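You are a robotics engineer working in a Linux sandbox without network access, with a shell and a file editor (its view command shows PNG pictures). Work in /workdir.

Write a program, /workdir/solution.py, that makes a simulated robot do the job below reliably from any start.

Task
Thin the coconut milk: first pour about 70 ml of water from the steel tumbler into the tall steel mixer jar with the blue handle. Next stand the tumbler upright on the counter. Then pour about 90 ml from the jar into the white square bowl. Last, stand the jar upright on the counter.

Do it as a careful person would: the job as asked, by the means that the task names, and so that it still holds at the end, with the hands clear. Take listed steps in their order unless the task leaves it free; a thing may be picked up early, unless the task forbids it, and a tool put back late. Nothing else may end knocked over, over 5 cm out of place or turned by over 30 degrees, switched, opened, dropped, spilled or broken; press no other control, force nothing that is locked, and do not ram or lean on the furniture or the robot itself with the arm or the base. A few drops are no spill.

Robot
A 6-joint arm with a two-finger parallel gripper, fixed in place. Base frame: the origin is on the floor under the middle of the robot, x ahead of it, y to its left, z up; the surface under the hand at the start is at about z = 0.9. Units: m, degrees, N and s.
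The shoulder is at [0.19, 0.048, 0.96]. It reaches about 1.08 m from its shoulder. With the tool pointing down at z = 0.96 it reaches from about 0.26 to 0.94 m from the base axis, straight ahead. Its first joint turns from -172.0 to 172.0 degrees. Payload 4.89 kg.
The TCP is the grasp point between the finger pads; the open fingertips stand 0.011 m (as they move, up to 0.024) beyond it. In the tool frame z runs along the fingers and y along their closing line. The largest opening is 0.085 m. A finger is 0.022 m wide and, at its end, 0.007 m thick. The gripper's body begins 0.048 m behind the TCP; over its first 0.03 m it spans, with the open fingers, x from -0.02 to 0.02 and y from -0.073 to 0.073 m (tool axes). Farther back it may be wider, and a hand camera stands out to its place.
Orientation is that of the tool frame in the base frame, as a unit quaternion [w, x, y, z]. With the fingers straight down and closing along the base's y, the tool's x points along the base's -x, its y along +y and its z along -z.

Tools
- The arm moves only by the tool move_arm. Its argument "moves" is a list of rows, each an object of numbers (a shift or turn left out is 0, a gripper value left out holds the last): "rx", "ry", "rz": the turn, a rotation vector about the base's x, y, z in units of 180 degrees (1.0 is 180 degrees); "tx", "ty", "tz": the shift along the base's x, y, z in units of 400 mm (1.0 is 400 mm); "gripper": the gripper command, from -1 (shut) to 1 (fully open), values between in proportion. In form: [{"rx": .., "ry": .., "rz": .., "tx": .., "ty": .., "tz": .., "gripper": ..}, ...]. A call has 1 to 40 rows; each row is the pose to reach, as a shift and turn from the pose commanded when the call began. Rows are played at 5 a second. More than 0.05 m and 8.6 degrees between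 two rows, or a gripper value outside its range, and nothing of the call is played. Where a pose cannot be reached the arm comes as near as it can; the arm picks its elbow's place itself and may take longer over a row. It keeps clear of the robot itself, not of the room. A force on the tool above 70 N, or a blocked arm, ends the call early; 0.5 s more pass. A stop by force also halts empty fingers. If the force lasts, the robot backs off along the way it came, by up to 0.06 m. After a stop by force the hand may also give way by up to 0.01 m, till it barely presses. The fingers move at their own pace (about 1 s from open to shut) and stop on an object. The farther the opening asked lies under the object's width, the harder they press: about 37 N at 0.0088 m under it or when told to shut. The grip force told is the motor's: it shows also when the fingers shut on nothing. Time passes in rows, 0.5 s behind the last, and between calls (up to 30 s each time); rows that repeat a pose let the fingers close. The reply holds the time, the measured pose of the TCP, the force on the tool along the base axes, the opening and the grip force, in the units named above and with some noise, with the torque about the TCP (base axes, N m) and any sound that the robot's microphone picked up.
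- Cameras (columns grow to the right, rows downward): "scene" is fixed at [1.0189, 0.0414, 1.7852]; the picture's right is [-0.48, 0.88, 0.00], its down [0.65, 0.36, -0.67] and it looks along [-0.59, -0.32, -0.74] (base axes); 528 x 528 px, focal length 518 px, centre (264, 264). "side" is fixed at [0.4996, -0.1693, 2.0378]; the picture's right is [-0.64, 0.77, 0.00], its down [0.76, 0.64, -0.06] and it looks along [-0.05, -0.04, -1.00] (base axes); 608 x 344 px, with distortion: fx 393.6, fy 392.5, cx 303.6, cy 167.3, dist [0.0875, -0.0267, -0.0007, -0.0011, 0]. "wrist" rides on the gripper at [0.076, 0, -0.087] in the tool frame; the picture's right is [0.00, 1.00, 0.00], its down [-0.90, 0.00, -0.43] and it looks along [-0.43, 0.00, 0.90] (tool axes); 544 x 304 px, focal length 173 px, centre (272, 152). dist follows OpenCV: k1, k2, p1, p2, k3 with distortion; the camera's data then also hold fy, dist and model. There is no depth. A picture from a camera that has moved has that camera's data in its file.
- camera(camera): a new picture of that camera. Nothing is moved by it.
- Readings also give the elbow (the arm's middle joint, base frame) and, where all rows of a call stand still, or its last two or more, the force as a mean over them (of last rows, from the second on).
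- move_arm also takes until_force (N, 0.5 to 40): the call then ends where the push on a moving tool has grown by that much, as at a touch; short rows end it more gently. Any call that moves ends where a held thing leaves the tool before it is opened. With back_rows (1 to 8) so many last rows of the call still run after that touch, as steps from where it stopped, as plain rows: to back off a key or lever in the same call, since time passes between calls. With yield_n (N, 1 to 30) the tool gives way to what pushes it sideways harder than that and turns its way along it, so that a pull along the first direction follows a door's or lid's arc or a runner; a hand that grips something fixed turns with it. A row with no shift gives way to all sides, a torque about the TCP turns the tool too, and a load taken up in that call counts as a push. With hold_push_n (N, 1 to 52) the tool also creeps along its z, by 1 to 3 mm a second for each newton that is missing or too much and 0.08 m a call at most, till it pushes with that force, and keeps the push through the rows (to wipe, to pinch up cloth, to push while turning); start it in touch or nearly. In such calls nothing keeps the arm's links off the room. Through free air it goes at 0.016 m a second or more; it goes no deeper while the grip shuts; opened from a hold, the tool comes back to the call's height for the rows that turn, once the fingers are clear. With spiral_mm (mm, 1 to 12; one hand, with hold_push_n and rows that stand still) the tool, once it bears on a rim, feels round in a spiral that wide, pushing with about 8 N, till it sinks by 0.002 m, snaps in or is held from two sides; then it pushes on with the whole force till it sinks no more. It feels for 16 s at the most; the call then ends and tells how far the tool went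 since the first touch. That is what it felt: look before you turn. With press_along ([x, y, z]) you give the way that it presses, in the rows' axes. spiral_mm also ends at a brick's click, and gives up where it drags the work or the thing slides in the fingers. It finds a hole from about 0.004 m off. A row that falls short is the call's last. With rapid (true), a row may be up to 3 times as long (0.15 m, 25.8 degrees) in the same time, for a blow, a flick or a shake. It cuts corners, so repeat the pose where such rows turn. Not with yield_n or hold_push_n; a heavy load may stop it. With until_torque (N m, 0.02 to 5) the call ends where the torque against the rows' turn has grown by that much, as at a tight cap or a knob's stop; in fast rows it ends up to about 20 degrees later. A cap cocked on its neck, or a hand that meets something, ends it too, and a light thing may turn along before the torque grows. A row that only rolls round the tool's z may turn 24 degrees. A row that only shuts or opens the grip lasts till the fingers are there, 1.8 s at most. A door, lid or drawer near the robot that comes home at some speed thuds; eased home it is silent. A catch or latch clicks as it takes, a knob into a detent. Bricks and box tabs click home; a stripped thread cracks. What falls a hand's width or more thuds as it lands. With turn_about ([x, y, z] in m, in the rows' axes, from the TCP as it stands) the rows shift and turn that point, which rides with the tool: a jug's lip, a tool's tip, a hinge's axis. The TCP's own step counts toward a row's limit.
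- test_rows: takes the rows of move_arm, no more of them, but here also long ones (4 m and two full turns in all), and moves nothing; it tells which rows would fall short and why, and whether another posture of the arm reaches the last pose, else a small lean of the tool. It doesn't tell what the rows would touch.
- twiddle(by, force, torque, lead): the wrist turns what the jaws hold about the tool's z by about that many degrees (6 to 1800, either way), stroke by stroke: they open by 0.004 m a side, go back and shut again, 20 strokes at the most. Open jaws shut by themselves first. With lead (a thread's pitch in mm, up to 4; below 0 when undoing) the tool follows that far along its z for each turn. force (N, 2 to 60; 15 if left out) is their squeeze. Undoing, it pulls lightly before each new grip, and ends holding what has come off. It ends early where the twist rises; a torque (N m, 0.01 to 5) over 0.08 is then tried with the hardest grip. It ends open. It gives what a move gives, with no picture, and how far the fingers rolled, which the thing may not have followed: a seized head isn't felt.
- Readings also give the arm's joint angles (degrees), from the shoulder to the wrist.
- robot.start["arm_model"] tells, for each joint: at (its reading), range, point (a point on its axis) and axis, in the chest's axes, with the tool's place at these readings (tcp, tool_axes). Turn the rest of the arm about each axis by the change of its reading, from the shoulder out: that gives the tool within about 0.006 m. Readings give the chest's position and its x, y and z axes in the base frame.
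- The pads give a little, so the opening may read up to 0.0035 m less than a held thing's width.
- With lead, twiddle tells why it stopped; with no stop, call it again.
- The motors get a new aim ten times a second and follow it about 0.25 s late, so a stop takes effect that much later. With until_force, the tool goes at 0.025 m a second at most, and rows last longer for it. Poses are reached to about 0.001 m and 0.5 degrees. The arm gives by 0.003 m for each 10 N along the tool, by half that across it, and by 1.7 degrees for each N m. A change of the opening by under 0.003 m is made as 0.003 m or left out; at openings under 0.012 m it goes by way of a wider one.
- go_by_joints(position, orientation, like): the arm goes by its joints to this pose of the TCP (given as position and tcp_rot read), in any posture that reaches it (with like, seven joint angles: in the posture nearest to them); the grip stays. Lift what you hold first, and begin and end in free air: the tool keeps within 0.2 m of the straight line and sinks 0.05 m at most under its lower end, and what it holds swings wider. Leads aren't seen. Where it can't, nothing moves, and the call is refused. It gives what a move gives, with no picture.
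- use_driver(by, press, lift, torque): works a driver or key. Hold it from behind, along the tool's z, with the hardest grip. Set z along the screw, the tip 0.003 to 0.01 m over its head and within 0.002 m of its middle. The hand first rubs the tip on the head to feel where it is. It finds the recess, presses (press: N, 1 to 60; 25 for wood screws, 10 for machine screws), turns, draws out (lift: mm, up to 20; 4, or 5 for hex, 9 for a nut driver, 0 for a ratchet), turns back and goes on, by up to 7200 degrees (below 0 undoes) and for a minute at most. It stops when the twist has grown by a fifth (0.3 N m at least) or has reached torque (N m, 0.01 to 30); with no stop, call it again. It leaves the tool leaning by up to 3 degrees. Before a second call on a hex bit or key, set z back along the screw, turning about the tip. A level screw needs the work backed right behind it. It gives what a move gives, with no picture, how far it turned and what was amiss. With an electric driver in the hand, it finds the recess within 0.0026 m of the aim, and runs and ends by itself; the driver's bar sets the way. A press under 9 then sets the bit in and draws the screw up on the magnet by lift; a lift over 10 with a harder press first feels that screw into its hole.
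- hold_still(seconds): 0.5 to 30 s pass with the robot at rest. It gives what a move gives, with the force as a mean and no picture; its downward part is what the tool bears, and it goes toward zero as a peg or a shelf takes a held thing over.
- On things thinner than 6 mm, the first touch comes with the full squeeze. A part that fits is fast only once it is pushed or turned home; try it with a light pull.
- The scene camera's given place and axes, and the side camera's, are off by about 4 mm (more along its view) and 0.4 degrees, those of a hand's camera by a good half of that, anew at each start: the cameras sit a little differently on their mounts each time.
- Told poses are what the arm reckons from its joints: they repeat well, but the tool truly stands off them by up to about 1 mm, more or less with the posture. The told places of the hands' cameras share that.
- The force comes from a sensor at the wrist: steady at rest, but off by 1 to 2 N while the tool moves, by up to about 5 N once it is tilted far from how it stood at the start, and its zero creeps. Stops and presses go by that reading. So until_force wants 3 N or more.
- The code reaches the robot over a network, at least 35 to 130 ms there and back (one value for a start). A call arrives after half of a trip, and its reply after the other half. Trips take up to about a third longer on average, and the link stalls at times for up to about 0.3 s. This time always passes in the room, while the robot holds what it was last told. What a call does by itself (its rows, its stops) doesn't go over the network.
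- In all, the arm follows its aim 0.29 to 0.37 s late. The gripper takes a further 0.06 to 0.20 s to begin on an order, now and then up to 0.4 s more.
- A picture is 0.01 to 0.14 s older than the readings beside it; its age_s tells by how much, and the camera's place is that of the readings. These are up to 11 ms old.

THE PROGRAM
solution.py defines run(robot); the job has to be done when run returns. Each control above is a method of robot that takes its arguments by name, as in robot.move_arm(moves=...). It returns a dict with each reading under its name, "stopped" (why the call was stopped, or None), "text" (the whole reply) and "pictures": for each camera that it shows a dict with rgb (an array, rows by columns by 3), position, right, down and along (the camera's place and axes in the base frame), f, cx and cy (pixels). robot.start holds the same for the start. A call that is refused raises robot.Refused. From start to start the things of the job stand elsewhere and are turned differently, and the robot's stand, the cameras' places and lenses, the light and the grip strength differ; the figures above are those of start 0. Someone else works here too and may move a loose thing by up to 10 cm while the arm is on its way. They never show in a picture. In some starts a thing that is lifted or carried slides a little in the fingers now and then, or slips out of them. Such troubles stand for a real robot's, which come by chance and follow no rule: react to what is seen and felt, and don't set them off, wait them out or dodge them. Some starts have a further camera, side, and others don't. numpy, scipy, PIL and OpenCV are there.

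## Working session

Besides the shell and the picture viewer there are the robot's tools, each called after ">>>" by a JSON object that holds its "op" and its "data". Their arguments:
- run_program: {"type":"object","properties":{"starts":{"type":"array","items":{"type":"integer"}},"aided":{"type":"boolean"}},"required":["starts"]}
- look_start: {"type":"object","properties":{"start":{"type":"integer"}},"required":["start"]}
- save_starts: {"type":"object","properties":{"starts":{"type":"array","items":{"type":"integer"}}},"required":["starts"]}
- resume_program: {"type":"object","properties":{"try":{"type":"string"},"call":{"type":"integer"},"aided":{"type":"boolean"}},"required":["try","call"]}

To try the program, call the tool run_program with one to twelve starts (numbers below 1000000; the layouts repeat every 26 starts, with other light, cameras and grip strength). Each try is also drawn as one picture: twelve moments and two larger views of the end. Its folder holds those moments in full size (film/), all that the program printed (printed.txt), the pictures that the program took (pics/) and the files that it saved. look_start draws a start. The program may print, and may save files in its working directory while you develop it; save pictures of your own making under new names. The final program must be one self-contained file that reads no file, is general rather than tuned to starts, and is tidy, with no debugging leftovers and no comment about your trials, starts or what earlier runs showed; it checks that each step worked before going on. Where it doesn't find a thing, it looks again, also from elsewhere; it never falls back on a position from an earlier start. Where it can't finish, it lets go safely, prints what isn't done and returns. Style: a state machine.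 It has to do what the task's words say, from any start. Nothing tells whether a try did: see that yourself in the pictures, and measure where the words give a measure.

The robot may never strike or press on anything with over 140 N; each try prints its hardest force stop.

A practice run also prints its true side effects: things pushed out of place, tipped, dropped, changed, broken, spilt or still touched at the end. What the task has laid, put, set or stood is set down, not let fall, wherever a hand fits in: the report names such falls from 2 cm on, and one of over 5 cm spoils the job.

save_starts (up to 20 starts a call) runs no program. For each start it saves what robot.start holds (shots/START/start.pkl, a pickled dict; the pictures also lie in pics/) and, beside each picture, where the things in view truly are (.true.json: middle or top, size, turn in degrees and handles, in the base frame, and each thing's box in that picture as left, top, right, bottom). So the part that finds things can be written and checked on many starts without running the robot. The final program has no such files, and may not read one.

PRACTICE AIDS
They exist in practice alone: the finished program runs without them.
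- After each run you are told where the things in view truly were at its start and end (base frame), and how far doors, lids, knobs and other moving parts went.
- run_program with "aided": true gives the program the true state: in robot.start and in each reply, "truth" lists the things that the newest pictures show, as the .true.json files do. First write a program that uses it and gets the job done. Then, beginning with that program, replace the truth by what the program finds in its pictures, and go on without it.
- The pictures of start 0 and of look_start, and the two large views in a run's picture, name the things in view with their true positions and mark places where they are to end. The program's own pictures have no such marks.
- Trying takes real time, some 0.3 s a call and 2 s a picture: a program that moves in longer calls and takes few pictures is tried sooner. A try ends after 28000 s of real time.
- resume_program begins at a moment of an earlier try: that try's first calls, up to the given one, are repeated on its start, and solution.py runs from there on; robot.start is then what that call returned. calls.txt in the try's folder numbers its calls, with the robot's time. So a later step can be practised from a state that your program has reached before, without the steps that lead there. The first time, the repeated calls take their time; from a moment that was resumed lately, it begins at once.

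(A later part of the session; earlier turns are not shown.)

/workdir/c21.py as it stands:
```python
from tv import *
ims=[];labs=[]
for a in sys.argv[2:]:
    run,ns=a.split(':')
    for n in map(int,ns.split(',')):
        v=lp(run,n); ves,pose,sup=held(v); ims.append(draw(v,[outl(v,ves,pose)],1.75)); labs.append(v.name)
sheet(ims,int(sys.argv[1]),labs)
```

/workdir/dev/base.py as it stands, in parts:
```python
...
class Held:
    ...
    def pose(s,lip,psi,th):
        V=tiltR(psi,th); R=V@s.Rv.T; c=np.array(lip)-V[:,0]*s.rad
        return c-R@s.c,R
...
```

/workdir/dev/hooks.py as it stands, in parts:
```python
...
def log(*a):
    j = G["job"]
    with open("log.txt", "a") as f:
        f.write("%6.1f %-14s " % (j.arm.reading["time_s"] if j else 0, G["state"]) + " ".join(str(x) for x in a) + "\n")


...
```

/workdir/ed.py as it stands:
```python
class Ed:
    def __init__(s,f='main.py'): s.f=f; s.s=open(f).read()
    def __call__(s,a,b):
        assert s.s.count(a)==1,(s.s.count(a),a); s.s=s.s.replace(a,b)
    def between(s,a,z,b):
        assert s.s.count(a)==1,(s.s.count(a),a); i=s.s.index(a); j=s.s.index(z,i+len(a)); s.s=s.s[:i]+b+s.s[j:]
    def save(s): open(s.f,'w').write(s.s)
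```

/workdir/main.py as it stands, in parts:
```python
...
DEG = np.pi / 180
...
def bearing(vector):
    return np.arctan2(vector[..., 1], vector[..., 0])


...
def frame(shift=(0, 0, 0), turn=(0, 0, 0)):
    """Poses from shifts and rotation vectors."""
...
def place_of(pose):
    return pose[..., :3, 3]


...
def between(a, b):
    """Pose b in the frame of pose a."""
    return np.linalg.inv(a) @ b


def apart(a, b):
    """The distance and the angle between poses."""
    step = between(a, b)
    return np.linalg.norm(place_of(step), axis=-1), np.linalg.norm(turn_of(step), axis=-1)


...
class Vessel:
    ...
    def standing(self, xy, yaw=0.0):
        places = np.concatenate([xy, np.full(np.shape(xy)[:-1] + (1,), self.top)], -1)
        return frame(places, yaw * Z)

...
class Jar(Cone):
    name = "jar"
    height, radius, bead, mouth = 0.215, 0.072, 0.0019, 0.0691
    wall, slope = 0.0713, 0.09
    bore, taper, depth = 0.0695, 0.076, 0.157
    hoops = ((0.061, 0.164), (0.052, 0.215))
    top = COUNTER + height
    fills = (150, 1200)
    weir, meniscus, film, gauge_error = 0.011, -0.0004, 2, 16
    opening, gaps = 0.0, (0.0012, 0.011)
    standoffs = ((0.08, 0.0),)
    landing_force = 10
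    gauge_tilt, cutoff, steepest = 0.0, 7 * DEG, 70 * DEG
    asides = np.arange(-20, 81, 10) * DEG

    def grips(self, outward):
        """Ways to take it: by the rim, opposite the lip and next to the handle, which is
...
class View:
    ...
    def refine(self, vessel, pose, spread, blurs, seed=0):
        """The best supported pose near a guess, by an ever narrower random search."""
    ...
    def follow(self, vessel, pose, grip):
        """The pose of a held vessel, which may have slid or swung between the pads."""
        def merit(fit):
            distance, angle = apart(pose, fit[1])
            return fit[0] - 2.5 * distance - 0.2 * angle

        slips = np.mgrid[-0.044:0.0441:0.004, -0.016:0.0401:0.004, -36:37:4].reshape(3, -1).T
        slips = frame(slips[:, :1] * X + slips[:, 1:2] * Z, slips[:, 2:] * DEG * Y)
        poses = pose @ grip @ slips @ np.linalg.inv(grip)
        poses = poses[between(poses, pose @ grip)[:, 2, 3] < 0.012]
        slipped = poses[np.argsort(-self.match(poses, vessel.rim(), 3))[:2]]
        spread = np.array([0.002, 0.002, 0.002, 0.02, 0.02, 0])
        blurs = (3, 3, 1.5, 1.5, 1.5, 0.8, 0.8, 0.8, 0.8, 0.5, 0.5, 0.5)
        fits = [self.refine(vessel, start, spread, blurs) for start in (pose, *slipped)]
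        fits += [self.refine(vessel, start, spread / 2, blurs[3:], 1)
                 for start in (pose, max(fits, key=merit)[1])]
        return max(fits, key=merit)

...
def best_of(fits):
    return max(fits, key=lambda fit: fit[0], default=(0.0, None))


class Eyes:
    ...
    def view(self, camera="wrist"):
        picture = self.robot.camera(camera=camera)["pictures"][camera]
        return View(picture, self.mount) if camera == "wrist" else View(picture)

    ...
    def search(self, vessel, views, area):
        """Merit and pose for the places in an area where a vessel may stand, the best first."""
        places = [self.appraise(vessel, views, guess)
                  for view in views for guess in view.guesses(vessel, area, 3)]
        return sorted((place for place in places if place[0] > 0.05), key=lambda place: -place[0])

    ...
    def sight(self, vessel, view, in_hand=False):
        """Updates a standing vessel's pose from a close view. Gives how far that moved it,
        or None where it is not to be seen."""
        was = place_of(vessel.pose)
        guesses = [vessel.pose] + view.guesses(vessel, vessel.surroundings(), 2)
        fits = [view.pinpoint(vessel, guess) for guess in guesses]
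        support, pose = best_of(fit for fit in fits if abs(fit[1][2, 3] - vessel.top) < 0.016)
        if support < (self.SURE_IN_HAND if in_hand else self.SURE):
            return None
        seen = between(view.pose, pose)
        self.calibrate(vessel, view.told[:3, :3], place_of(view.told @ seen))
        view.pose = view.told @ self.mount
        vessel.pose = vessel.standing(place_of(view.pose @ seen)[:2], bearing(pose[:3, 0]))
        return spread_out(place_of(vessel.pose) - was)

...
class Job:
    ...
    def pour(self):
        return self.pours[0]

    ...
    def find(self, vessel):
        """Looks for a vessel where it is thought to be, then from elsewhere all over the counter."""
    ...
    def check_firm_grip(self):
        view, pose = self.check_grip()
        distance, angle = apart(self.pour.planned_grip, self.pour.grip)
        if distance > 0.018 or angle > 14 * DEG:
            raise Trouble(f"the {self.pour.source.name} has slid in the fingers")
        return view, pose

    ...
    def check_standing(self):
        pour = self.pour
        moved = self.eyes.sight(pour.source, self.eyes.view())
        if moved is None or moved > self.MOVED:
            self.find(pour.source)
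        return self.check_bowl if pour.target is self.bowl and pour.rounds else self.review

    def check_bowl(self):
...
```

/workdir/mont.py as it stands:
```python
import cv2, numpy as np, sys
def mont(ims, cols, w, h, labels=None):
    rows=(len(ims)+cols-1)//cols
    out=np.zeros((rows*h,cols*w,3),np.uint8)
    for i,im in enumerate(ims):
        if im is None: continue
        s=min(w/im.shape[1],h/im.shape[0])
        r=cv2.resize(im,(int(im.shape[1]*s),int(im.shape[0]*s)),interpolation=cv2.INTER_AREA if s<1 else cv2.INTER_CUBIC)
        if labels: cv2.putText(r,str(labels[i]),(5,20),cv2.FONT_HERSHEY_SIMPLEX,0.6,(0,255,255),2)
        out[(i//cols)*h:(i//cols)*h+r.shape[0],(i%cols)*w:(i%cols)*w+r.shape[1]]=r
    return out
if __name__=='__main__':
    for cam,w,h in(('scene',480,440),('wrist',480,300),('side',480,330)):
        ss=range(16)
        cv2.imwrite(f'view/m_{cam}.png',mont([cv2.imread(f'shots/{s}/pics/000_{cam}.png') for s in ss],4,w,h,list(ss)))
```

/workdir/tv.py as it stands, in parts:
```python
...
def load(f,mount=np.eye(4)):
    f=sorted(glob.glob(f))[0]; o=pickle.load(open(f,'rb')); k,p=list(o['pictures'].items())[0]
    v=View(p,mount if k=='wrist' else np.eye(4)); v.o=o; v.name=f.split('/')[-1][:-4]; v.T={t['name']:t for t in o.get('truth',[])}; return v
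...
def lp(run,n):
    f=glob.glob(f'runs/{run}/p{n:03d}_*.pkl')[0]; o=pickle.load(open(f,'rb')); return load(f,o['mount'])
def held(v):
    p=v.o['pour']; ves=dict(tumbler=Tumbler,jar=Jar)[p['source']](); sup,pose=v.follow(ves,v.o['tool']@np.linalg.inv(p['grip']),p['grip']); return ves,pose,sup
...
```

```bash
cd /workdir; tail -8 runs/020_start9/log.txt | cut -c1-200; for s in 12 15; do echo == $s; grep -E "bowl|schedule|tip .*follow|aim .*follow|REPLY" runs/020_start$s/log.txt | cut -c1-190; done
```

```text
 541.8 inspect        done cpu 0.6 
 541.8 plan           done cpu 0.1 az 409 yaw 322
 551.6 reach          #16 sight jar moved 1.6 sup 0.52 [ 0.5405 -0.3762  1.115 ] mount [2.6043 0.3863 3.3156] [0. 0. 0.]
 553.8 reach          #17 sight jar moved 0.4 sup 0.36 [ 0.5407 -0.3765  1.115 ] mount [2.6131 0.4359 3.2075] [0. 0. 0.]
 553.8 reach          done cpu 0.9 
 556.1 grasp          done cpu 0.0 
 560.4 lift           #18 follow sup 0.26 d [  2.9   6.4 -31.3] [-19.79  -1.58  -1.29] tilt 19.85 gap 0.0032 17.0 F [-0.1, 0.3, -3.0]
 560.4 lift           TROUBLE the jar has slid in the fingers
== 12
   0.0 survey         search bowl [(1.68, [0.744, -0.136]), (1.68, [0.744, -0.136]), (1.66, [0.733, -0.136]), (1.26, [0.744, -0.136])]
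   9.5 inspect        #1 sight bowl moved 3.0 sup 0.45 [ 0.7426 -0.1334  0.958 ] mount [ 0.     -0.8876  3.6597] [0. 0. 0.]
 592.8 carry          search bowl [(0.75, [0.733, -0.136]), (0.46, [0.731, -0.14]), (0.45, [0.747, -0.135]), (0.31, [0.734, -0.14])]
 605.5 aim            #25 follow sup 0.42 d [-0.2 -0.8  2.9] [-0.85 -2.03  0.  ] tilt 54.00 gap 0.0047 20.2 F [-1.4, -1.9, -12.1]
 607.2 tip            schedule content 449.0 missing 90.0 from 56.0 brim 63.0 [63.46 65.68 67.46 59.12]
 610.3 tip            #26 follow sup 0.35 d [-0.7  1.   0.3] [ 0.16 -0.3   0.  ] tilt 63.16 gap 0.0047 20.8 F [-1.9, -2.9, -12.3]
 613.0 tip            #27 follow sup 0.34 d [-0.5  0.5 -0.1] [-0.01 -0.03 -0.26] tilt 65.65 gap 0.0047 20.7 F [-1.6, -2.7, -12.0]
 647.1 check_bowl     #33 sight bowl moved 1.1 sup 0.77 [ 0.7416 -0.1339  0.958 ] mount [2.6315 0.4071 5.3366] [0. 0. 0.]
 647.1 check_bowl     #33 shore bowl 101.5 ml sup 0.96
 647.1 check_bowl     done cpu 0.6 full 443.0 model 357.0 poured 103.5
 672.2 carry          search bowl [(0.88, [0.733, -0.136]), (0.62, [0.731, -0.136]), (0.47, [0.73, -0.14]), (0.4, [0.756, -0.132])]
 680.7 aim            #40 follow sup 0.57 d [-2.1 -0.5  5.7] [ 0.14 -5.08 -0.45] tilt 54.11 gap 0.0029 18.1 F [-1.6, -2.0, -11.7]
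 682.6 tip            schedule content 357.0 missing 76.5 from 59.2 brim 66.2 [66.61 68.7  70.37 62.06]
 685.8 tip            #41 follow sup 0.53 d [-0.6  0.1  0.8] [ 0.16 -0.39 -0.26] tilt 66.22 gap 0.0032 17.3 F [-1.2, -3.5, -10.7]
 688.4 tip            #42 follow sup 0.47 d [-0.9 -0.5  0.9] [ 0.18 -0.46 -0.  ] tilt 68.23 gap 0.0032 17.9 F [-1.5, -4.0, -10.5]
 723.2 check_bowl     #48 sight bowl moved 11.6 sup 0.45 [ 0.7358 -0.1238  0.958 ] mount [ 2.1506 -0.1098  5.121 ] [0. 0. 0.]
 723.2 check_bowl     #48 shore bowl 201.5 ml sup 0.70
 723.2 check_bowl     done cpu 0.5 full 450.9 model 280.5 poured 198.9
== 15
   0.0 survey         search bowl [(1.62, [0.794, -0.088]), (1.62, [0.794, -0.088]), (1.61, [0.794, -0.088]), (1.56, [0.795, -0.088])]
  10.4 inspect        #1 sight bowl moved 7.9 sup 0.45 [ 0.7881 -0.0827  0.958 ] mount [ 0.0067 -0.8455  3.521 ] [0. 0. 0.]
 591.4 carry          search bowl [(0.4, [0.797, -0.083]), (0.32, [0.668, -0.122]), (0.29, [0.799, -0.082]), (0.29, [0.668, -0.122])]
 608.4 aim            #28 follow sup 0.45 d [ 0.6 -0.3  1.9] [-0.07 -1.71  0.  ] tilt 54.46 gap 0.0049 41.2 F [-2.0, -1.5, -9.9]
 610.0 tip            schedule content 444.5 missing 90.0 from 56.2 brim 63.2 [63.62 65.84 67.63 59.28]
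 612.1 tip            #29 follow sup 0.39 d [-0.1  0.  -0.2] [-0.16  0.32  0.  ] tilt 63.94 gap 0.0049 41.3 F [-2.8, -1.8, -10.6]
 615.5 tip            #30 follow sup 0.36 d [ 0.2  0.5 -0.3] [-0.09  0.1  -0.  ] tilt 65.95 gap 0.0049 41.1 F [-2.4, -1.0, -9.6]
 654.6 check_bowl     #39 sight bowl moved 4.5 sup 0.75 [ 0.7917 -0.0853  0.958 ] mount [3.9487 1.0328 4.6238] [0. 0. 0.]
 654.6 check_bowl     #39 shore bowl 93.5 ml sup 0.91
 654.6 check_bowl     done cpu 0.5 full 436.2 model 352.5 poured 96.2
 677.8 carry          search bowl [(0.45, [0.797, -0.082]), (0.45, [0.798, -0.082]), (0.42, [0.668, -0.122]), (0.24, [0.67, -0.095])]
 686.7 aim            #46 follow sup 0.56 d [-0.7  0.   2.8] [-0.41 -1.45 -0.  ] tilt 57.90 gap 0.0027 38.5 F [-2.0, -0.5, -9.7]
 688.2 tip            schedule content 352.5 missing 83.8 from 59.3 brim 66.3 [66.8  69.07 70.89 62.52]
 690.3 tip            #47 follow sup 0.54 d [-2.4 -3.5  1.7] [ 0.1  -0.84 -0.  ] tilt 65.97 gap 0.0032 39.0 F [-1.4, -3.6, -2.1]
 692.8 tip            #48 follow sup 0.49 d [-2.  -4.6  2.1] [ 0.2  -0.59 -0.  ] tilt 68.48 gap 0.0032 39.3 F [-1.1, -3.7, -2.1]
 727.6 check_bowl     #54 sight bowl moved 15.5 sup 0.37 [ 0.7778 -0.0786  0.958 ] mount [2.5611 0.5364 4.4022] [0. 0. 0.]
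 727.6 check_bowl     #54 shore bowl 198.5 ml sup 0.72
 727.6 check_bowl     done cpu 0.5 full 449.4 model 268.7 poured 194.1
```

View /workdir/runs/020_start15/film.png

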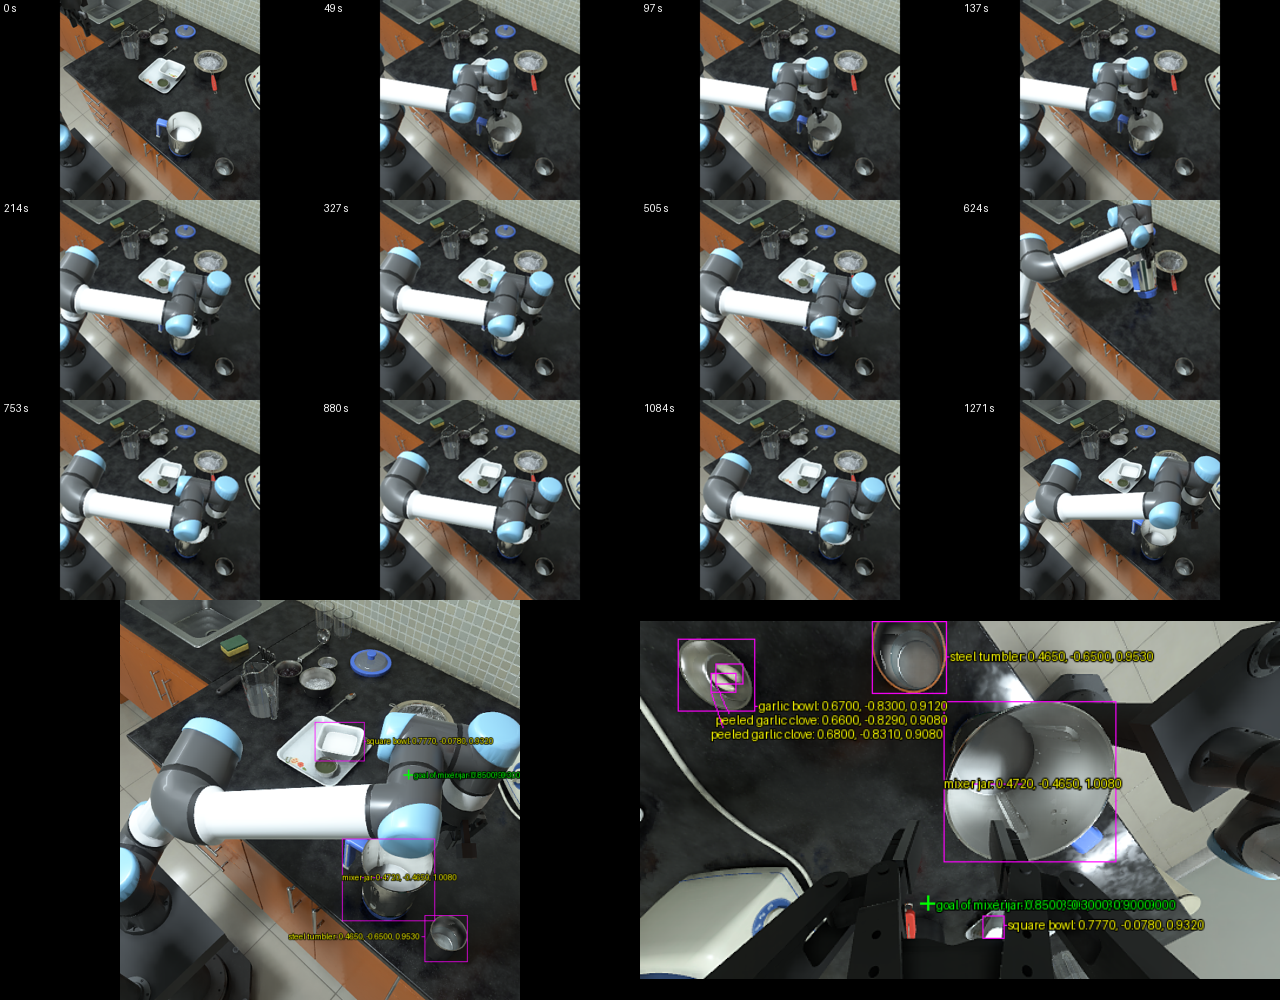

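```bash
cd /workdir && python3 c21.py 2 020_start9:18 020_start15:47 && grep -E "lift|plan" runs/020_start15/log.txt | cut -c1-150; grep WEIGH runs/020_start9/log.txt
```

```text
  15.3 plan           done cpu 0.1 az 424 yaw 249
 147.2 plan           done cpu 0.1 az 64 yaw 135
 290.1 plan           done cpu 0.2 az 64 yaw 135
 426.3 plan           done cpu 0.2 az 64 yaw 135
 566.1 plan           done cpu 0.1 az 424 yaw 322
 584.9 lift           #18 follow sup 0.42 d [ 1.8  1.6 -3.6] [-0.29  1.64  0.37] tilt 1.66 gap 0.0049 40.9 F [-0.3, 0.2, -11.7]
 584.9 lift           done cpu 0.4 
 654.6 plan           done cpu 0.1 az 63 yaw 135
 673.0 lift           #42 follow sup 0.40 d [ 1.3 -2.7 -4.2] [0.78 0.77 0.  ] tilt 1.10 gap 0.0027 38.5 F [-0.3, 0.5, -11.3]
 673.0 lift           done cpu 0.5 
 727.6 plan           done cpu 0.1 az 54 yaw 135
 859.4 plan           done cpu 0.1 az 54 yaw 135
 993.8 plan           done cpu 0.2 az 54 yaw 135
1132.8 plan           done cpu 0.2 az 54 yaw 135
 539.6 check_standing WEIGH start [(-11.91, -0.66), (-11.56, -1.17), (-11.54, -0.3), (-11.75, -0.7), (-11.71, -1.04), (-12.05, -0.86), (-11.23, -0.83), (-11.8, -0.3), (-12.46, -0.81), (-12.55, -1.22), (-12.84, -1.11), (-12.1, -0.98), (-12.47, -1.43), (-12.84, -1.43), (-12.7, -1.49), (-12.98, -1.34), (-12.52, -1.86), (-13.07, -0.95), (-13.17, -1.11), (-12.42, -1.39), (-13.1, -0.97), (-12.64, -1.03), (-12.77, -1.27), (-12.39, -0.7), (-12.67, -0.48), (-13.37, -1.51), (-12.86, -1.41), (-12.09, -1.49), (-12.93, -1.54), (-12.47, -0.86), (-12.69, -1.24), (-11.77, -1.55)]
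```

View /workdir/view/a.png

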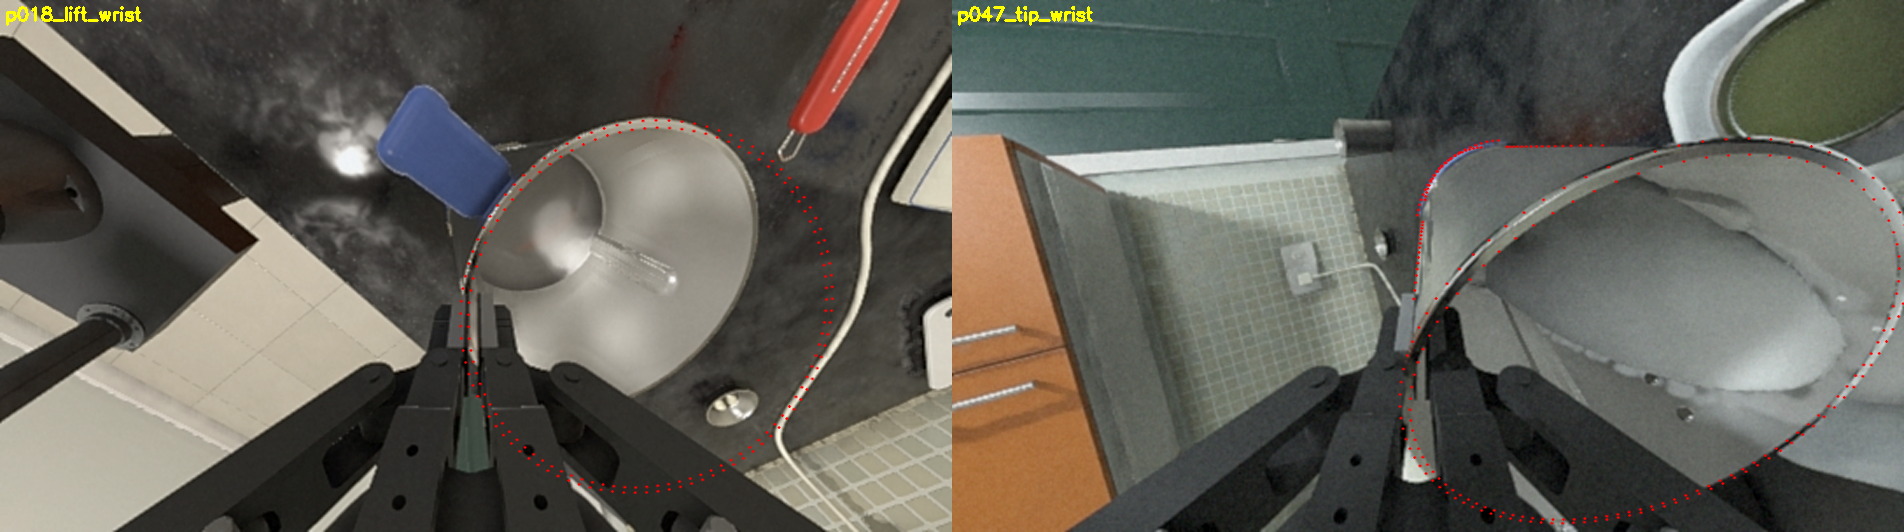

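View /workdir/runs/020_start9/film.png

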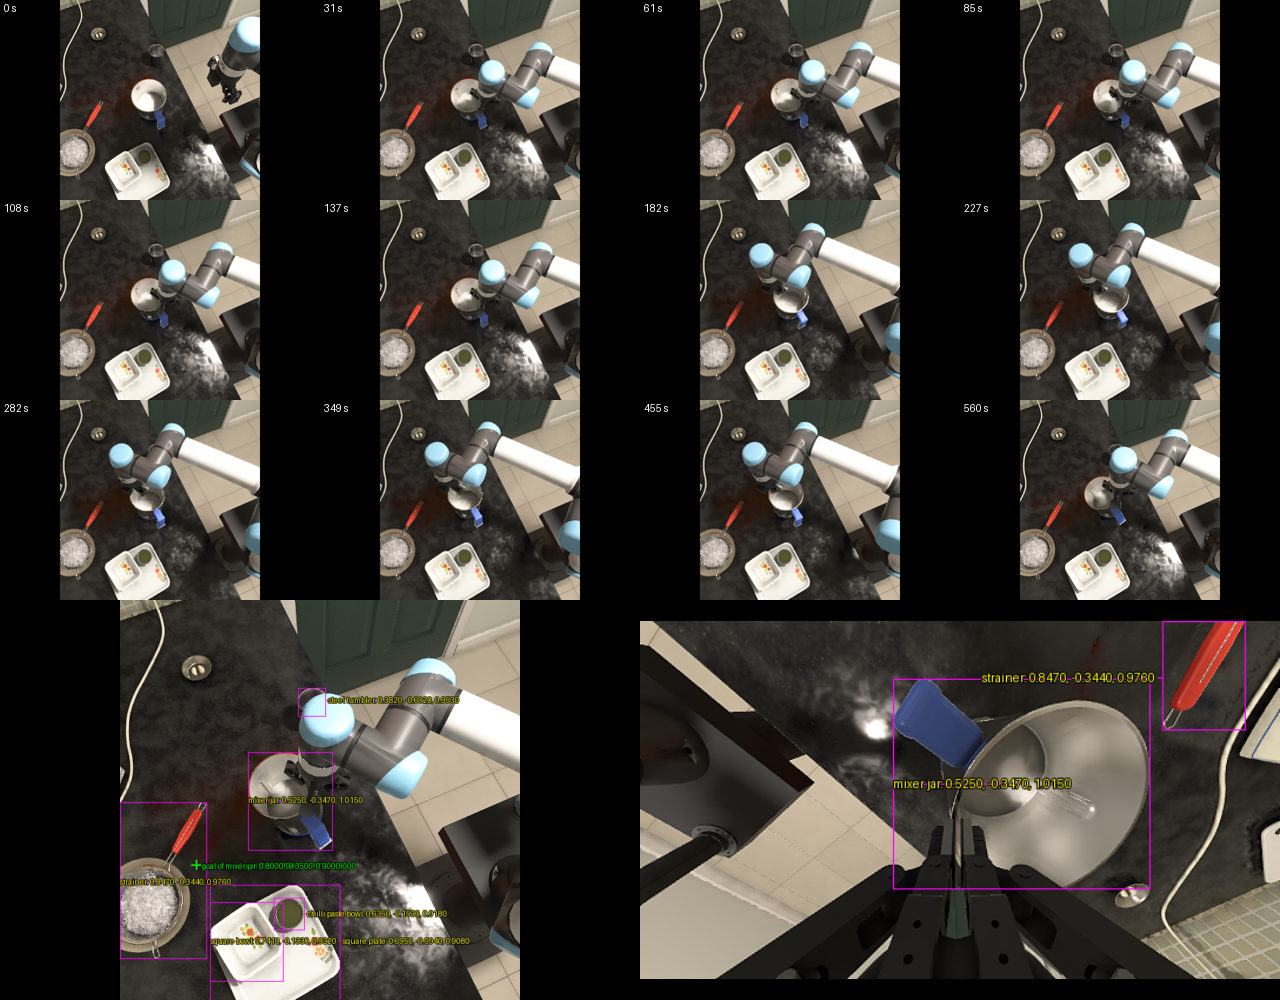

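```bash
cd /workdir && python3 - <<'EOF'
import glob,re
for f in sorted(glob.glob('runs/0*/log.txt'),key=lambda f:(int(f.split('start')[1].split('/')[0]),f)):
    out=[]
    for l in open(f):
        m=re.search(r'^ *([\d.]+) (\w+) +#\d+ follow sup ([\d.]+) d \[(.*?)\] \[(.*?)\] tilt ([\d.]+) gap ([\d.]+) ([\d.]+)',l)
        if not m: continue
        d=[float(x) for x in m[4].split()]; r=[float(x) for x in m[5].split()]; jar=float(m[7])<0.03
        if m[2]=='lift' or (max(map(abs,d))>(7 if jar else 2.5) or max(map(abs,r))>(3.5 if jar else 1.5)):
            out.append(f"{'J' if jar else 'T'} {m[2]}@{float(m[1]):.0f} {d} {r[:2]} g{m[7]} {m[8]}N")
    print(f.split('/')[1]); [print('    ',o) for o in out]
EOF
```

```text
013_start0
     T lift@31 [0.9, 0.1, -3.9] [0.54, -0.12] g0.0694 35.3N
     J lift@116 [1.0, -0.9, -6.5] [0.74, 1.58] g0.0048 35.4N
019_start0
     T lift@182 [1.2, -1.3, -3.9] [0.37, -0.22] g0.0694 36.0N
     J lift@396 [1.1, -5.5, -4.2] [0.72, 1.62] g0.0037 33.3N
014_start1
     T lift@37 [1.0, 0.8, -1.0] [0.32, -0.04] g0.0669 27.2N
     J lift@109 [0.8, -3.3, -4.6] [0.45, 1.35] g0.0047 26.0N
     J set_down@141 [5.7, 0.1, -10.6] [1.32, 5.26] g0.0047 26.1N
019_start1
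     T lift@189 [1.8, -2.1, -1.0] [0.31, -0.08] g0.0673 28.3N
     J lift@415 [0.7, -1.7, -4.5] [0.29, 1.36] g0.0047 26.2N
020_start1
     J lift@594 [1.6, -2.0, -4.1] [0.15, 1.55] g0.0047 26.0N
     J lift@673 [0.5, 0.7, -3.2] [-0.21, 1.33] g0.0029 23.7N
014_start2
     T lift@37 [1.8, 0.3, -2.1] [-0.23, 0.05] g0.0672 29.3N
     J lift@109 [-0.1, -0.5, -3.3] [0.35, 1.41] g0.0052 27.9N
019_start2
     T lift@186 [1.6, -0.7, -2.9] [-0.05, 0.03] g0.0692 29.3N
     J lift@406 [1.0, -2.1, -4.1] [0.31, 1.55] g0.0044 27.8N
014_start3
     T lift@29 [7.0, -2.4, -26.7] [-0.06, 6.73] g0.0698 37.6N
     T lift@62 [5.6, 0.1, -22.0] [-0.83, 11.5] g0.069 37.6N
     T lift@96 [1.2, 0.3, -1.0] [-0.14, -0.19] g0.0671 37.7N
     T measure@125 [-1.0, 0.3, 1.6] [-0.14, -2.66] g0.0671 36.3N
     J lift@164 [0.4, 4.9, -3.3] [-0.74, 1.11] g0.0039 35.0N
014_start4
     T lift@30 [2.7, -0.7, -0.8] [0.76, 0.97] g0.0689 39.7N
     J lift@113 [1.1, -2.7, -2.1] [-0.64, -0.56] g0.0048 40.4N
     J set_down@147 [0.6, -0.1, -7.3] [0.55, 0.95] g0.0028 38.1N
016_start6
     T lift@120 [8.5, 1.1, -31.0] [-0.21, 12.3] g0.0699 36.9N
     T lift@155 [2.6, 0.6, -1.9] [-0.65, 1.79] g0.0671 35.6N
016_start7
     T lift@117 [-3.5, -0.3, -0.8] [-0.2, 1.0] g0.0673 37.2N
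     J lift@373 [-1.5, 1.0, -3.1] [0.17, 0.78] g0.0029 33.9N
017_start7
016_start8
     T lift@124 [5.2, 0.8, -1.9] [0.03, -0.0] g0.0681 36.0N
     J lift@344 [1.5, -2.1, -18.3] [-7.05, -2.77] g0.0081 36.7N
     J set_down@344 [-0.1, 2.9, 7.6] [-0.48, 7.43] g0.0081 36.7N
     J lift@373 [1.6, -2.0, -1.7] [1.0, -0.5] g0.0075 36.7N
     J carry@376 [2.1, -1.5, -10.7] [-7.22, -1.04] g0.0075 36.8N
     J sound@380 [-2.1, 1.3, 4.9] [0.52, 4.55] g0.0075 35.9N
013_start9
     T lift@34 [1.3, -0.1, -1.4] [-0.21, 0.07] g0.0688 20.6N
     J lift@101 [0.3, 3.8, -4.6] [-1.04, 2.1] g0.0048 19.5N
     J aim@118 [0.1, 0.8, 4.0] [-1.42, -3.53] g0.0044 19.0N
019_start9
     T lift@185 [2.2, -0.7, -2.2] [-1.01, 0.92] g0.0684 19.4N
     J lift@398 [0.7, 4.7, -5.9] [-1.32, 2.61] g0.0044 18.5N
     J aim@422 [-1.1, 1.2, 3.5] [-2.53, -4.12] g0.0036 18.0N
020_start9
     J lift@560 [2.9, 6.4, -31.3] [-19.79, -1.58] g0.0032 17.0N
016_start10
     T lift@124 [0.0, -0.1, -1.8] [0.25, 0.02] g0.0672 21.8N
     J lift@384 [3.7, 0.0, -5.9] [-0.06, 2.02] g0.0035 19.0N
     J aim@407 [-3.2, 1.4, 5.9] [-0.47, -3.59] g0.0028 18.2N
012_start11
     T lift@58 [0.3, -0.1, -1.2] [-0.25, -0.2] g0.0672 24.0N
     J lift@183 [0.1, -2.6, -2.2] [0.58, 1.52] g0.0036 20.4N
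018_start12
     T lift@36 [2.2, 1.0, -1.1] [-0.17, 0.25] g0.0684 21.6N
     J lift@112 [0.3, 6.2, -4.6] [-0.87, 1.77] g0.0044 19.8N
020_start12
     J lift@587 [1.8, 2.4, -4.8] [-0.57, 1.38] g0.0051 20.1N
     J lift@666 [3.6, -2.7, -7.9] [0.15, 2.55] g0.0047 20.2N
     J aim@681 [-2.1, -0.5, 5.7] [0.14, -5.08] g0.0029 18.1N
018_start13
     T lift@41 [1.4, 0.2, -1.9] [0.21, -0.06] g0.068 24.5N
     J lift@124 [0.6, -0.9, -3.2] [0.21, 1.55] g0.0048 22.5N
018_start14
     T lift@32 [0.4, -0.6, -1.4] [-0.03, 0.19] g0.0673 42.0N
     T carry@38 [3.5, 0.4, 2.2] [0.12, 3.28] g0.0667 40.9N
     T set_down@77 [6.3, 0.7, 8.0] [-0.38, 4.47] g0.0657 36.3N
     J lift@110 [0.4, 4.9, -3.8] [-0.76, 1.39] g0.0037 41.1N
018_start15
     T lift@38 [1.5, -0.8, -1.5] [0.15, -0.2] g0.0691 41.3N
     J lift@111 [1.0, -1.7, -3.1] [0.78, 1.42] g0.0049 41.3N
020_start15
     J lift@585 [1.8, 1.6, -3.6] [-0.29, 1.64] g0.0049 40.9N
     J lift@673 [1.3, -2.7, -4.2] [0.78, 0.77] g0.0027 38.5N
```

```bash
cd /workdir && cat t_follow2.py; python3 - <<'EOF'
from tv import *
import collections
D=collections.defaultdict(list)
for f in sorted(glob.glob('runs/01[89]*/p*_wrist.pkl')+glob.glob('runs/020*/p*_wrist.pkl')):
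    if not any(k in f for k in('_carry_','_tip_','check_standing')): continue
    o=pickle.load(open(f,'rb')); p=o['pour']
    d,a=apart(p['planned_grip'],p['grip']); D[p['source'],f.split('_')[-2]].append((round(d*1e3),round(a/DEG)))
for k,v in D.items(): print(k,[x for x in v if x!=(0,0)])
EOF
```

```text
from tv import *
rng=np.random.default_rng(1)
tot=bad=0
for f in sorted(glob.glob('runs/01[346]_*/p*_wrist.pkl')):
    if not any(k in f for k in ('lift','aim')): continue
    v=lp(f.split('/')[1],int(f.split('/')[-1][1:4]))
    if v.o['pour']['source']!=sys.argv[1]: continue
    ves,pose,sup=held(v); g=v.o['pour']['grip']
    best=(sup,pose)
    for k in range(6):
        best=best_of([best,v.refine(ves,best[1],np.array([.002,.002,.002,.03,.03,0])*(1+k%2),(3,3,1.5,1.5,1.5,1.5,.8,.8,.8,.8,.5,.5,.5,.5),k+5)])
    errs=[]
    for k in range(4):
        slip=frame([rng.uniform(-.012,.012),0,-rng.uniform(0,.02)],[rng.uniform(-4,4)*DEG,rng.uniform(-12,12)*DEG,0])
        g1=between(best[1],v.o['tool']); p0=best[1]@g1@slip@np.linalg.inv(g1)
        t0=time.process_time(); s,p=v.follow(ves,p0,between(p0,v.o['tool'])); dt=time.process_time()-t0
        errs.append(round(float(np.arccos(min(1,p[:3,2]@best[1][:3,2]))/DEG),1))
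    tot+=4; bad+=sum(e>1.5 for e in errs)
    print(f[5:-10],'sup %.2f best %.2f dang %.2f'%(sup,best[0],np.arccos(min(1,pose[:3,2]@best[1][:3,2]))/DEG),errs)
print(bad,tot,dt)
('tumbler', 'carry') [(2, 0), (2, 0), (2, 0), (2, 0), (4, 0), (3, 0), (3, 0), (3, 1)]
('tumbler', 'tip') [(2, 0), (2, 0), (2, 0), (2, 0), (2, 3), (2, 3), (3, 1), (3, 1), (6, 1), (6, 1), (3, 1), (3, 1), (2, 0), (2, 0), (4, 1), (4, 1)]
('tumbler', 'standing') [(2, 0), (2, 0), (11, 8), (3, 0), (6, 2), (3, 1), (3, 0), (4, 1)]
('jar', 'carry') [(6, 2), (2, 2), (5, 2), (2, 2), (6, 2), (3, 1), (3, 2), (5, 3), (3, 2), (2, 1), (4, 1), (6, 3), (2, 2), (4, 1)]
('jar', 'tip') [(6, 4), (6, 4), (4, 4), (4, 4), (5, 1), (5, 1), (2, 1), (2, 1), (8, 4), (8, 4), (3, 1), (3, 1), (3, 2), (3, 2), (5, 4), (5, 4), (9, 6), (9, 6), (3, 1), (3, 1), (2, 0), (2, 0), (3, 1), (3, 1), (4, 1), (4, 1), (3, 1), (3, 1), (3, 1), (3, 1)]
('jar', 'standing') [(6, 4), (8, 5), (6, 2), (3, 2), (8, 4), (3, 3), (4, 3), (9, 6), (3, 2), (4, 1), (5, 3), (4, 3), (4, 2), (4, 1)]
```

```bash
cd /workdir && cat > /tmp/e.py <<'EOF'
from ed import Ed
rep=Ed('main.py')
rep('''        slips = np.mgrid[-0.044:0.0441:0.004, -0.016:0.0401:0.004, -36:37:4].reshape(3, -1).T
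        slips = frame(slips[:, :1] * X + slips[:, 1:2] * Z, slips[:, 2:] * DEG * Y)
        poses = pose @ grip @ slips @ np.linalg.inv(grip)
        poses = poses[between(poses, pose @ grip)[:, 2, 3] < 0.012]
''','''        slips = np.mgrid[-40:41:5, 0:1, -15:51:5, -8:9:8, -35:36:5, 0:1].reshape(6, -1).T
        poses = pose @ grip @ frame(slips[:, :3] / 1000, slips[:, 3:] * DEG) @ np.linalg.inv(grip)
        poses = poses[between(poses, pose @ grip)[:, 2, 3] < 0.027]
''')
rep('''        vessel.pose = vessel.standing(place_of(view.pose @ seen)[:2], bearing(pose[:3, 0]))
''','''        yaw = bearing((pose if vessel.yaw_spread else vessel.pose)[:3, 0])
        vessel.pose = vessel.standing(place_of(view.pose @ seen)[:2], yaw)
''')
rep('''            self.find(pour.source)
        return self.check_bowl''','''            self.find(pour.source)
        pour.source.inspected = False
        return self.check_bowl''')
rep('distance > 0.018 or angle > 14 * DEG','distance > 0.013 or angle > 12 * DEG')
rep('0.011, -0.0004, 2, 16','0.011, -0.0007, 2, 16')
rep.save()
EOF
PYTHONPATH=. python3 /tmp/e.py && python3 - <<'EOF'
from tv import *
v=lp('020_start9',18); t=time.process_time(); ves,pose,sup=held(v); print(time.process_time()-t,sup,place_of(pose),np.arccos(pose[2,2])/DEG, place_of(between(pose,v.o['tool'])))
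EOF
python3 c21.py 2 020_start9:18; python3 t_follow2.py jar | tail -25; python3 t_follow2.py tumbler | tail -1
```

```text
0.3396110339999999 0.4464147686958313 [ 0.5447 -0.3766  1.1192] 7.486480680019867 [-0.0726 -0.0041  0.0228]
013_start0/p030_lift sup 0.42 best 0.42 dang 0.00 [0.1, 0.0, 0.0, 0.0]
013_start0/p037_aim sup 0.51 best 0.51 dang 0.00 [0.1, 0.1, 0.1, 0.1]
013_start9/p023_lift sup 0.37 best 0.38 dang 0.09 [0.1, 0.1, 0.0, 0.1]
013_start9/p030_aim sup 0.42 best 0.42 dang 0.00 [0.1, 0.1, 25.1, 0.2]
014_start1/p023_lift sup 0.47 best 0.47 dang 0.00 [0.1, 0.1, 0.0, 0.0]
014_start1/p030_aim sup 0.53 best 0.53 dang 0.02 [0.0, 3.4, 0.0, 0.0]
014_start2/p023_lift sup 0.46 best 0.46 dang 0.00 [0.0, 0.0, 0.0, 0.0]
014_start2/p030_aim sup 0.53 best 0.53 dang 0.00 [0.0, 0.0, 0.0, 0.0]
014_start3/p039_lift sup 0.40 best 0.40 dang 0.06 [0.1, 0.1, 0.1, 0.1]
014_start3/p046_aim sup 0.52 best 0.52 dang 0.00 [0.0, 0.0, 0.0, 0.0]
014_start4/p023_lift sup 0.42 best 0.42 dang 0.03 [0.2, 0.0, 0.2, 0.1]
014_start4/p030_aim sup 0.54 best 0.54 dang 0.00 [0.1, 0.4, 0.4, 0.1]
016_start10/p030_lift sup 0.43 best 0.43 dang 0.00 [1.1, 0.6, 0.1, 0.0]
016_start10/p040_aim sup 0.43 best 0.43 dang 0.01 [0.3, 0.2, 0.4, 1.1]
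016_start7/p030_lift sup 0.44 best 0.44 dang 0.00 [0.1, 0.2, 1.2, 0.1]
016_start7/p037_aim sup 0.56 best 0.56 dang 0.02 [0.0, 0.0, 0.0, 0.0]
016_start8/p036_lift sup 0.51 best 0.51 dang 0.00 [0.2, 0.1, 0.1, 0.1]
016_start8/p043_lift sup 0.51 best 0.51 dang 0.00 [0.2, 0.3, 0.3, 0.1]
016_start8/p050_aim sup 0.50 best 0.50 dang 0.00 [0.2, 0.9, 0.3, 1.2]
2 76 0.24839163299999711
20 96 0.22107364800000084
```

View /workdir/view/a.png

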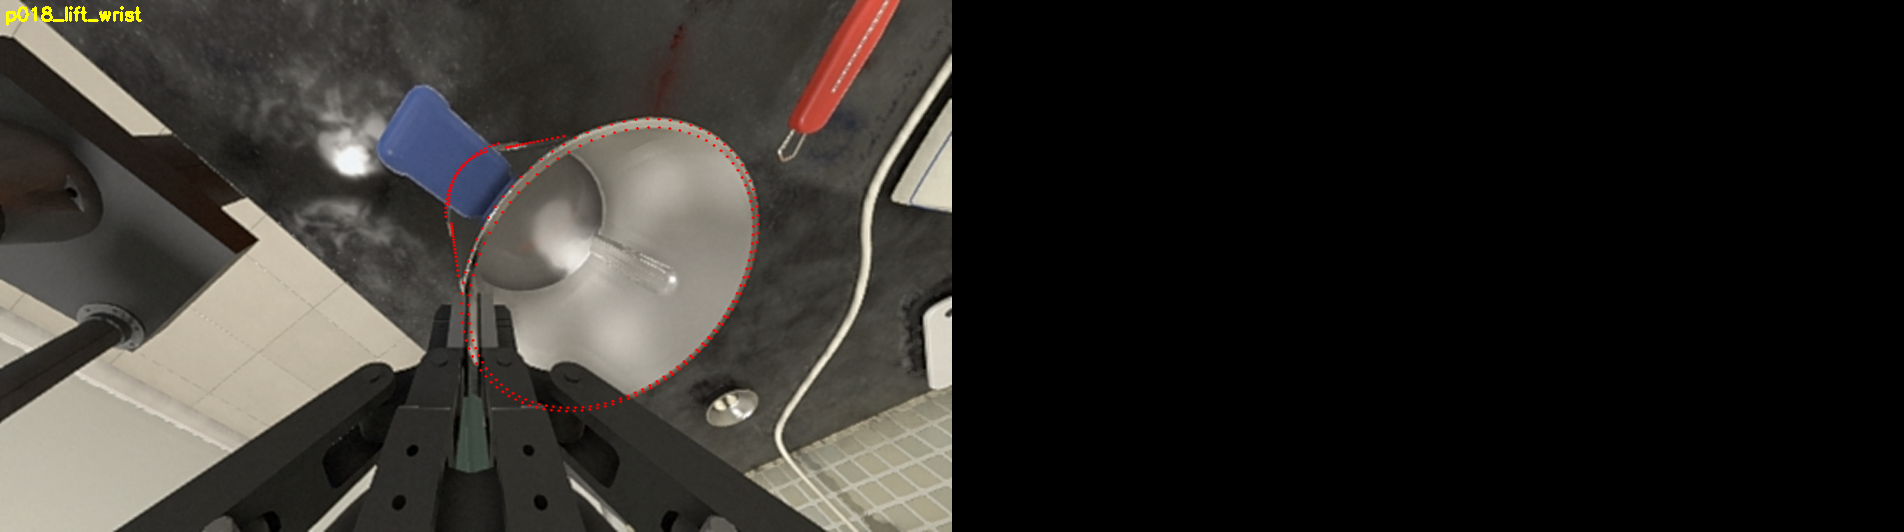

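```bash
cd /workdir && python3 t_follow2.py tumbler
```

```text
013_start0/p006_lift sup 0.60 best 0.60 dang 0.00 [0.1, 0.0, 0.0, 3.7]
013_start0/p013_aim sup 0.60 best 0.60 dang 0.00 [4.0, 7.7, 0.0, 0.0]
013_start0/p020_aim sup 0.60 best 0.60 dang 0.00 [0.5, 0.9, 4.7, 1.2]
013_start9/p006_lift sup 0.76 best 0.76 dang 0.00 [0.1, 0.0, 0.0, 0.3]
013_start9/p013_aim sup 0.73 best 0.73 dang 0.00 [4.2, 4.3, 7.4, 0.8]
014_start1/p006_lift sup 0.71 best 0.71 dang 0.00 [0.2, 0.2, 0.1, 0.1]
014_start1/p013_aim sup 0.67 best 0.67 dang 0.00 [2.6, 0.2, 0.1, 0.0]
014_start2/p006_lift sup 0.73 best 0.73 dang 0.00 [0.1, 0.1, 0.0, 0.1]
014_start2/p013_aim sup 0.83 best 0.83 dang 0.00 [0.1, 3.7, 0.2, 0.1]
014_start3/p006_lift sup 0.80 best 0.80 dang 0.00 [0.0, 0.0, 0.1, 0.1]
014_start3/p014_lift sup 0.74 best 0.74 dang 0.10 [0.0, 0.1, 0.1, 0.1]
014_start3/p022_lift sup 0.80 best 0.80 dang 0.00 [0.4, 0.0, 0.1, 0.0]
014_start3/p029_aim sup 0.81 best 0.81 dang 0.00 [0.6, 8.3, 2.3, 0.0]
014_start4/p006_lift sup 0.80 best 0.81 dang 0.04 [0.0, 0.0, 0.1, 0.0]
014_start4/p013_aim sup 0.81 best 0.81 dang 0.00 [0.0, 0.0, 8.4, 6.0]
016_start10/p006_lift sup 0.80 best 0.80 dang 0.01 [0.0, 0.0, 0.0, 0.1]
016_start10/p013_aim sup 0.86 best 0.86 dang 0.00 [4.0, 0.2, 5.9, 0.0]
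016_start6/p006_lift sup 0.55 best 0.55 dang 0.04 [0.1, 0.0, 0.1, 0.1]
016_start6/p014_lift sup 0.70 best 0.70 dang 0.00 [0.3, 0.3, 0.3, 0.3]
016_start6/p021_aim sup 0.74 best 0.74 dang 0.01 [0.1, 0.1, 0.1, 4.2]
016_start7/p006_lift sup 0.68 best 0.68 dang 0.00 [0.6, 0.7, 0.7, 0.7]
016_start7/p013_aim sup 0.90 best 0.90 dang 0.01 [6.6, 0.1, 0.1, 0.1]
016_start8/p006_lift sup 0.63 best 0.63 dang 0.00 [0.1, 0.3, 0.3, 0.8]
016_start8/p013_aim sup 0.68 best 0.68 dang 0.01 [0.0, 9.0, 10.5, 8.8]
20 96 0.23585704499999594
```

```bash
cd /workdir && cat > t_follow3.py <<'EOF'
from tv import *
import os,main
from multiprocessing import Pool
def cases(name):
    cf=f'dev/follow_{name}.pkl'
    if os.path.exists(cf): return pickle.load(open(cf,'rb'))
    out=[]
    for f in sorted(glob.glob('runs/01[34689]_*/p*_wrist.pkl')):
        if not any(k in f for k in ('lift','aim')): continue
        run,n=f.split('/')[1],int(f.split('/')[-1][1:4]); v=lp(run,n)
        if v.o['pour']['source']!=name: continue
        ves,pose,sup=held(v); best=(sup,pose)
        for k in range(10):
            best=best_of([best,v.refine(ves,best[1],np.array([.002,.002,.002,.03,.03,0])*(1+k%2),(3,3,1.5,1.5,1.5,1.5,.8,.8,.8,.8,.5,.5,.5,.5),k+5)])
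        out.append((run,n,best))
    pickle.dump(out,open(cf,'wb')); return out
def one(c):
    run,n,best=c; v=lp(run,n); ves=dict(tumbler=Tumbler,jar=Jar)[v.o['pour']['source']](); rng=np.random.default_rng(n+len(run)+int(run[:3])); res=[]
    for k in range(5):
        a=1 if k else 0
        slip=frame(a*np.array([rng.uniform(-.012,.012),0,rng.uniform(-.02,.008)]),a*np.array([rng.uniform(-2,2)*DEG,rng.uniform(-12,12)*DEG,0]))
        g1=between(best[1],v.o['tool']); p0=best[1]@g1@slip@np.linalg.inv(g1)
        t0=time.process_time(); s,p=v.follow(ves,p0,between(p0,v.o['tool'])); dt=time.process_time()-t0
        res.append((float(np.arccos(min(1,p[:3,2]@best[1][:3,2]))/DEG),s-best[0],dt,f'{run}:{n}'))
    return res
if __name__=='__main__':
  cv2.setNumThreads(1)
  for name in sys.argv[1:]:
    cs=cases(name)
    R=sum(Pool(2).map(one,cs),[])
    e=np.array([r[0] for r in R])
    print(name,len(e),'>0.5:',(e>.5).sum(),'>1.5:',(e>1.5).sum(),'cpu %.2f'%np.mean([r[2] for r in R]),[(r[3],round(r[0],1),round(r[1],2)) for r in R if r[0]>1.5][:14])
EOF
time python3 t_follow3.py tumbler jar
```

```text
tumbler 200 >0.5: 58 >1.5: 35 cpu 0.23 [('013_start0:6', 3.7, -0.13), ('013_start9:13', 8.7, -0.35), ('013_start9:13', 18.0, -0.41), ('013_start9:13', 5.9, -0.38), ('014_start1:13', 7.8, -0.31), ('014_start2:13', 7.6, -0.42), ('014_start3:29', 5.2, -0.37), ('014_start3:29', 6.2, -0.35), ('014_start3:29', 5.0, -0.33), ('014_start4:13', 5.0, -0.34), ('016_start10:13', 6.5, -0.46), ('016_start6:14', 2.0, -0.22), ('016_start6:21', 9.2, -0.58), ('016_start6:21', 7.0, -0.4)]
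jar 180 >0.5: 15 >1.5: 9 cpu 0.25 [('013_start9:30', 3.4, -0.16), ('018_start12:31', 12.7, -0.09), ('018_start14:29', 4.4, -0.14), ('019_start9:42', 12.1, -0.13), ('019_start9:42', 11.7, -0.09), ('019_start9:42', 11.4, -0.03), ('019_start9:42', 12.5, -0.07), ('019_start9:48', 9.0, 0.01), ('019_start9:48', 7.6, -0.05)]
real	2m4.451s
user	2m48.883s
sys	0m1.181s
```

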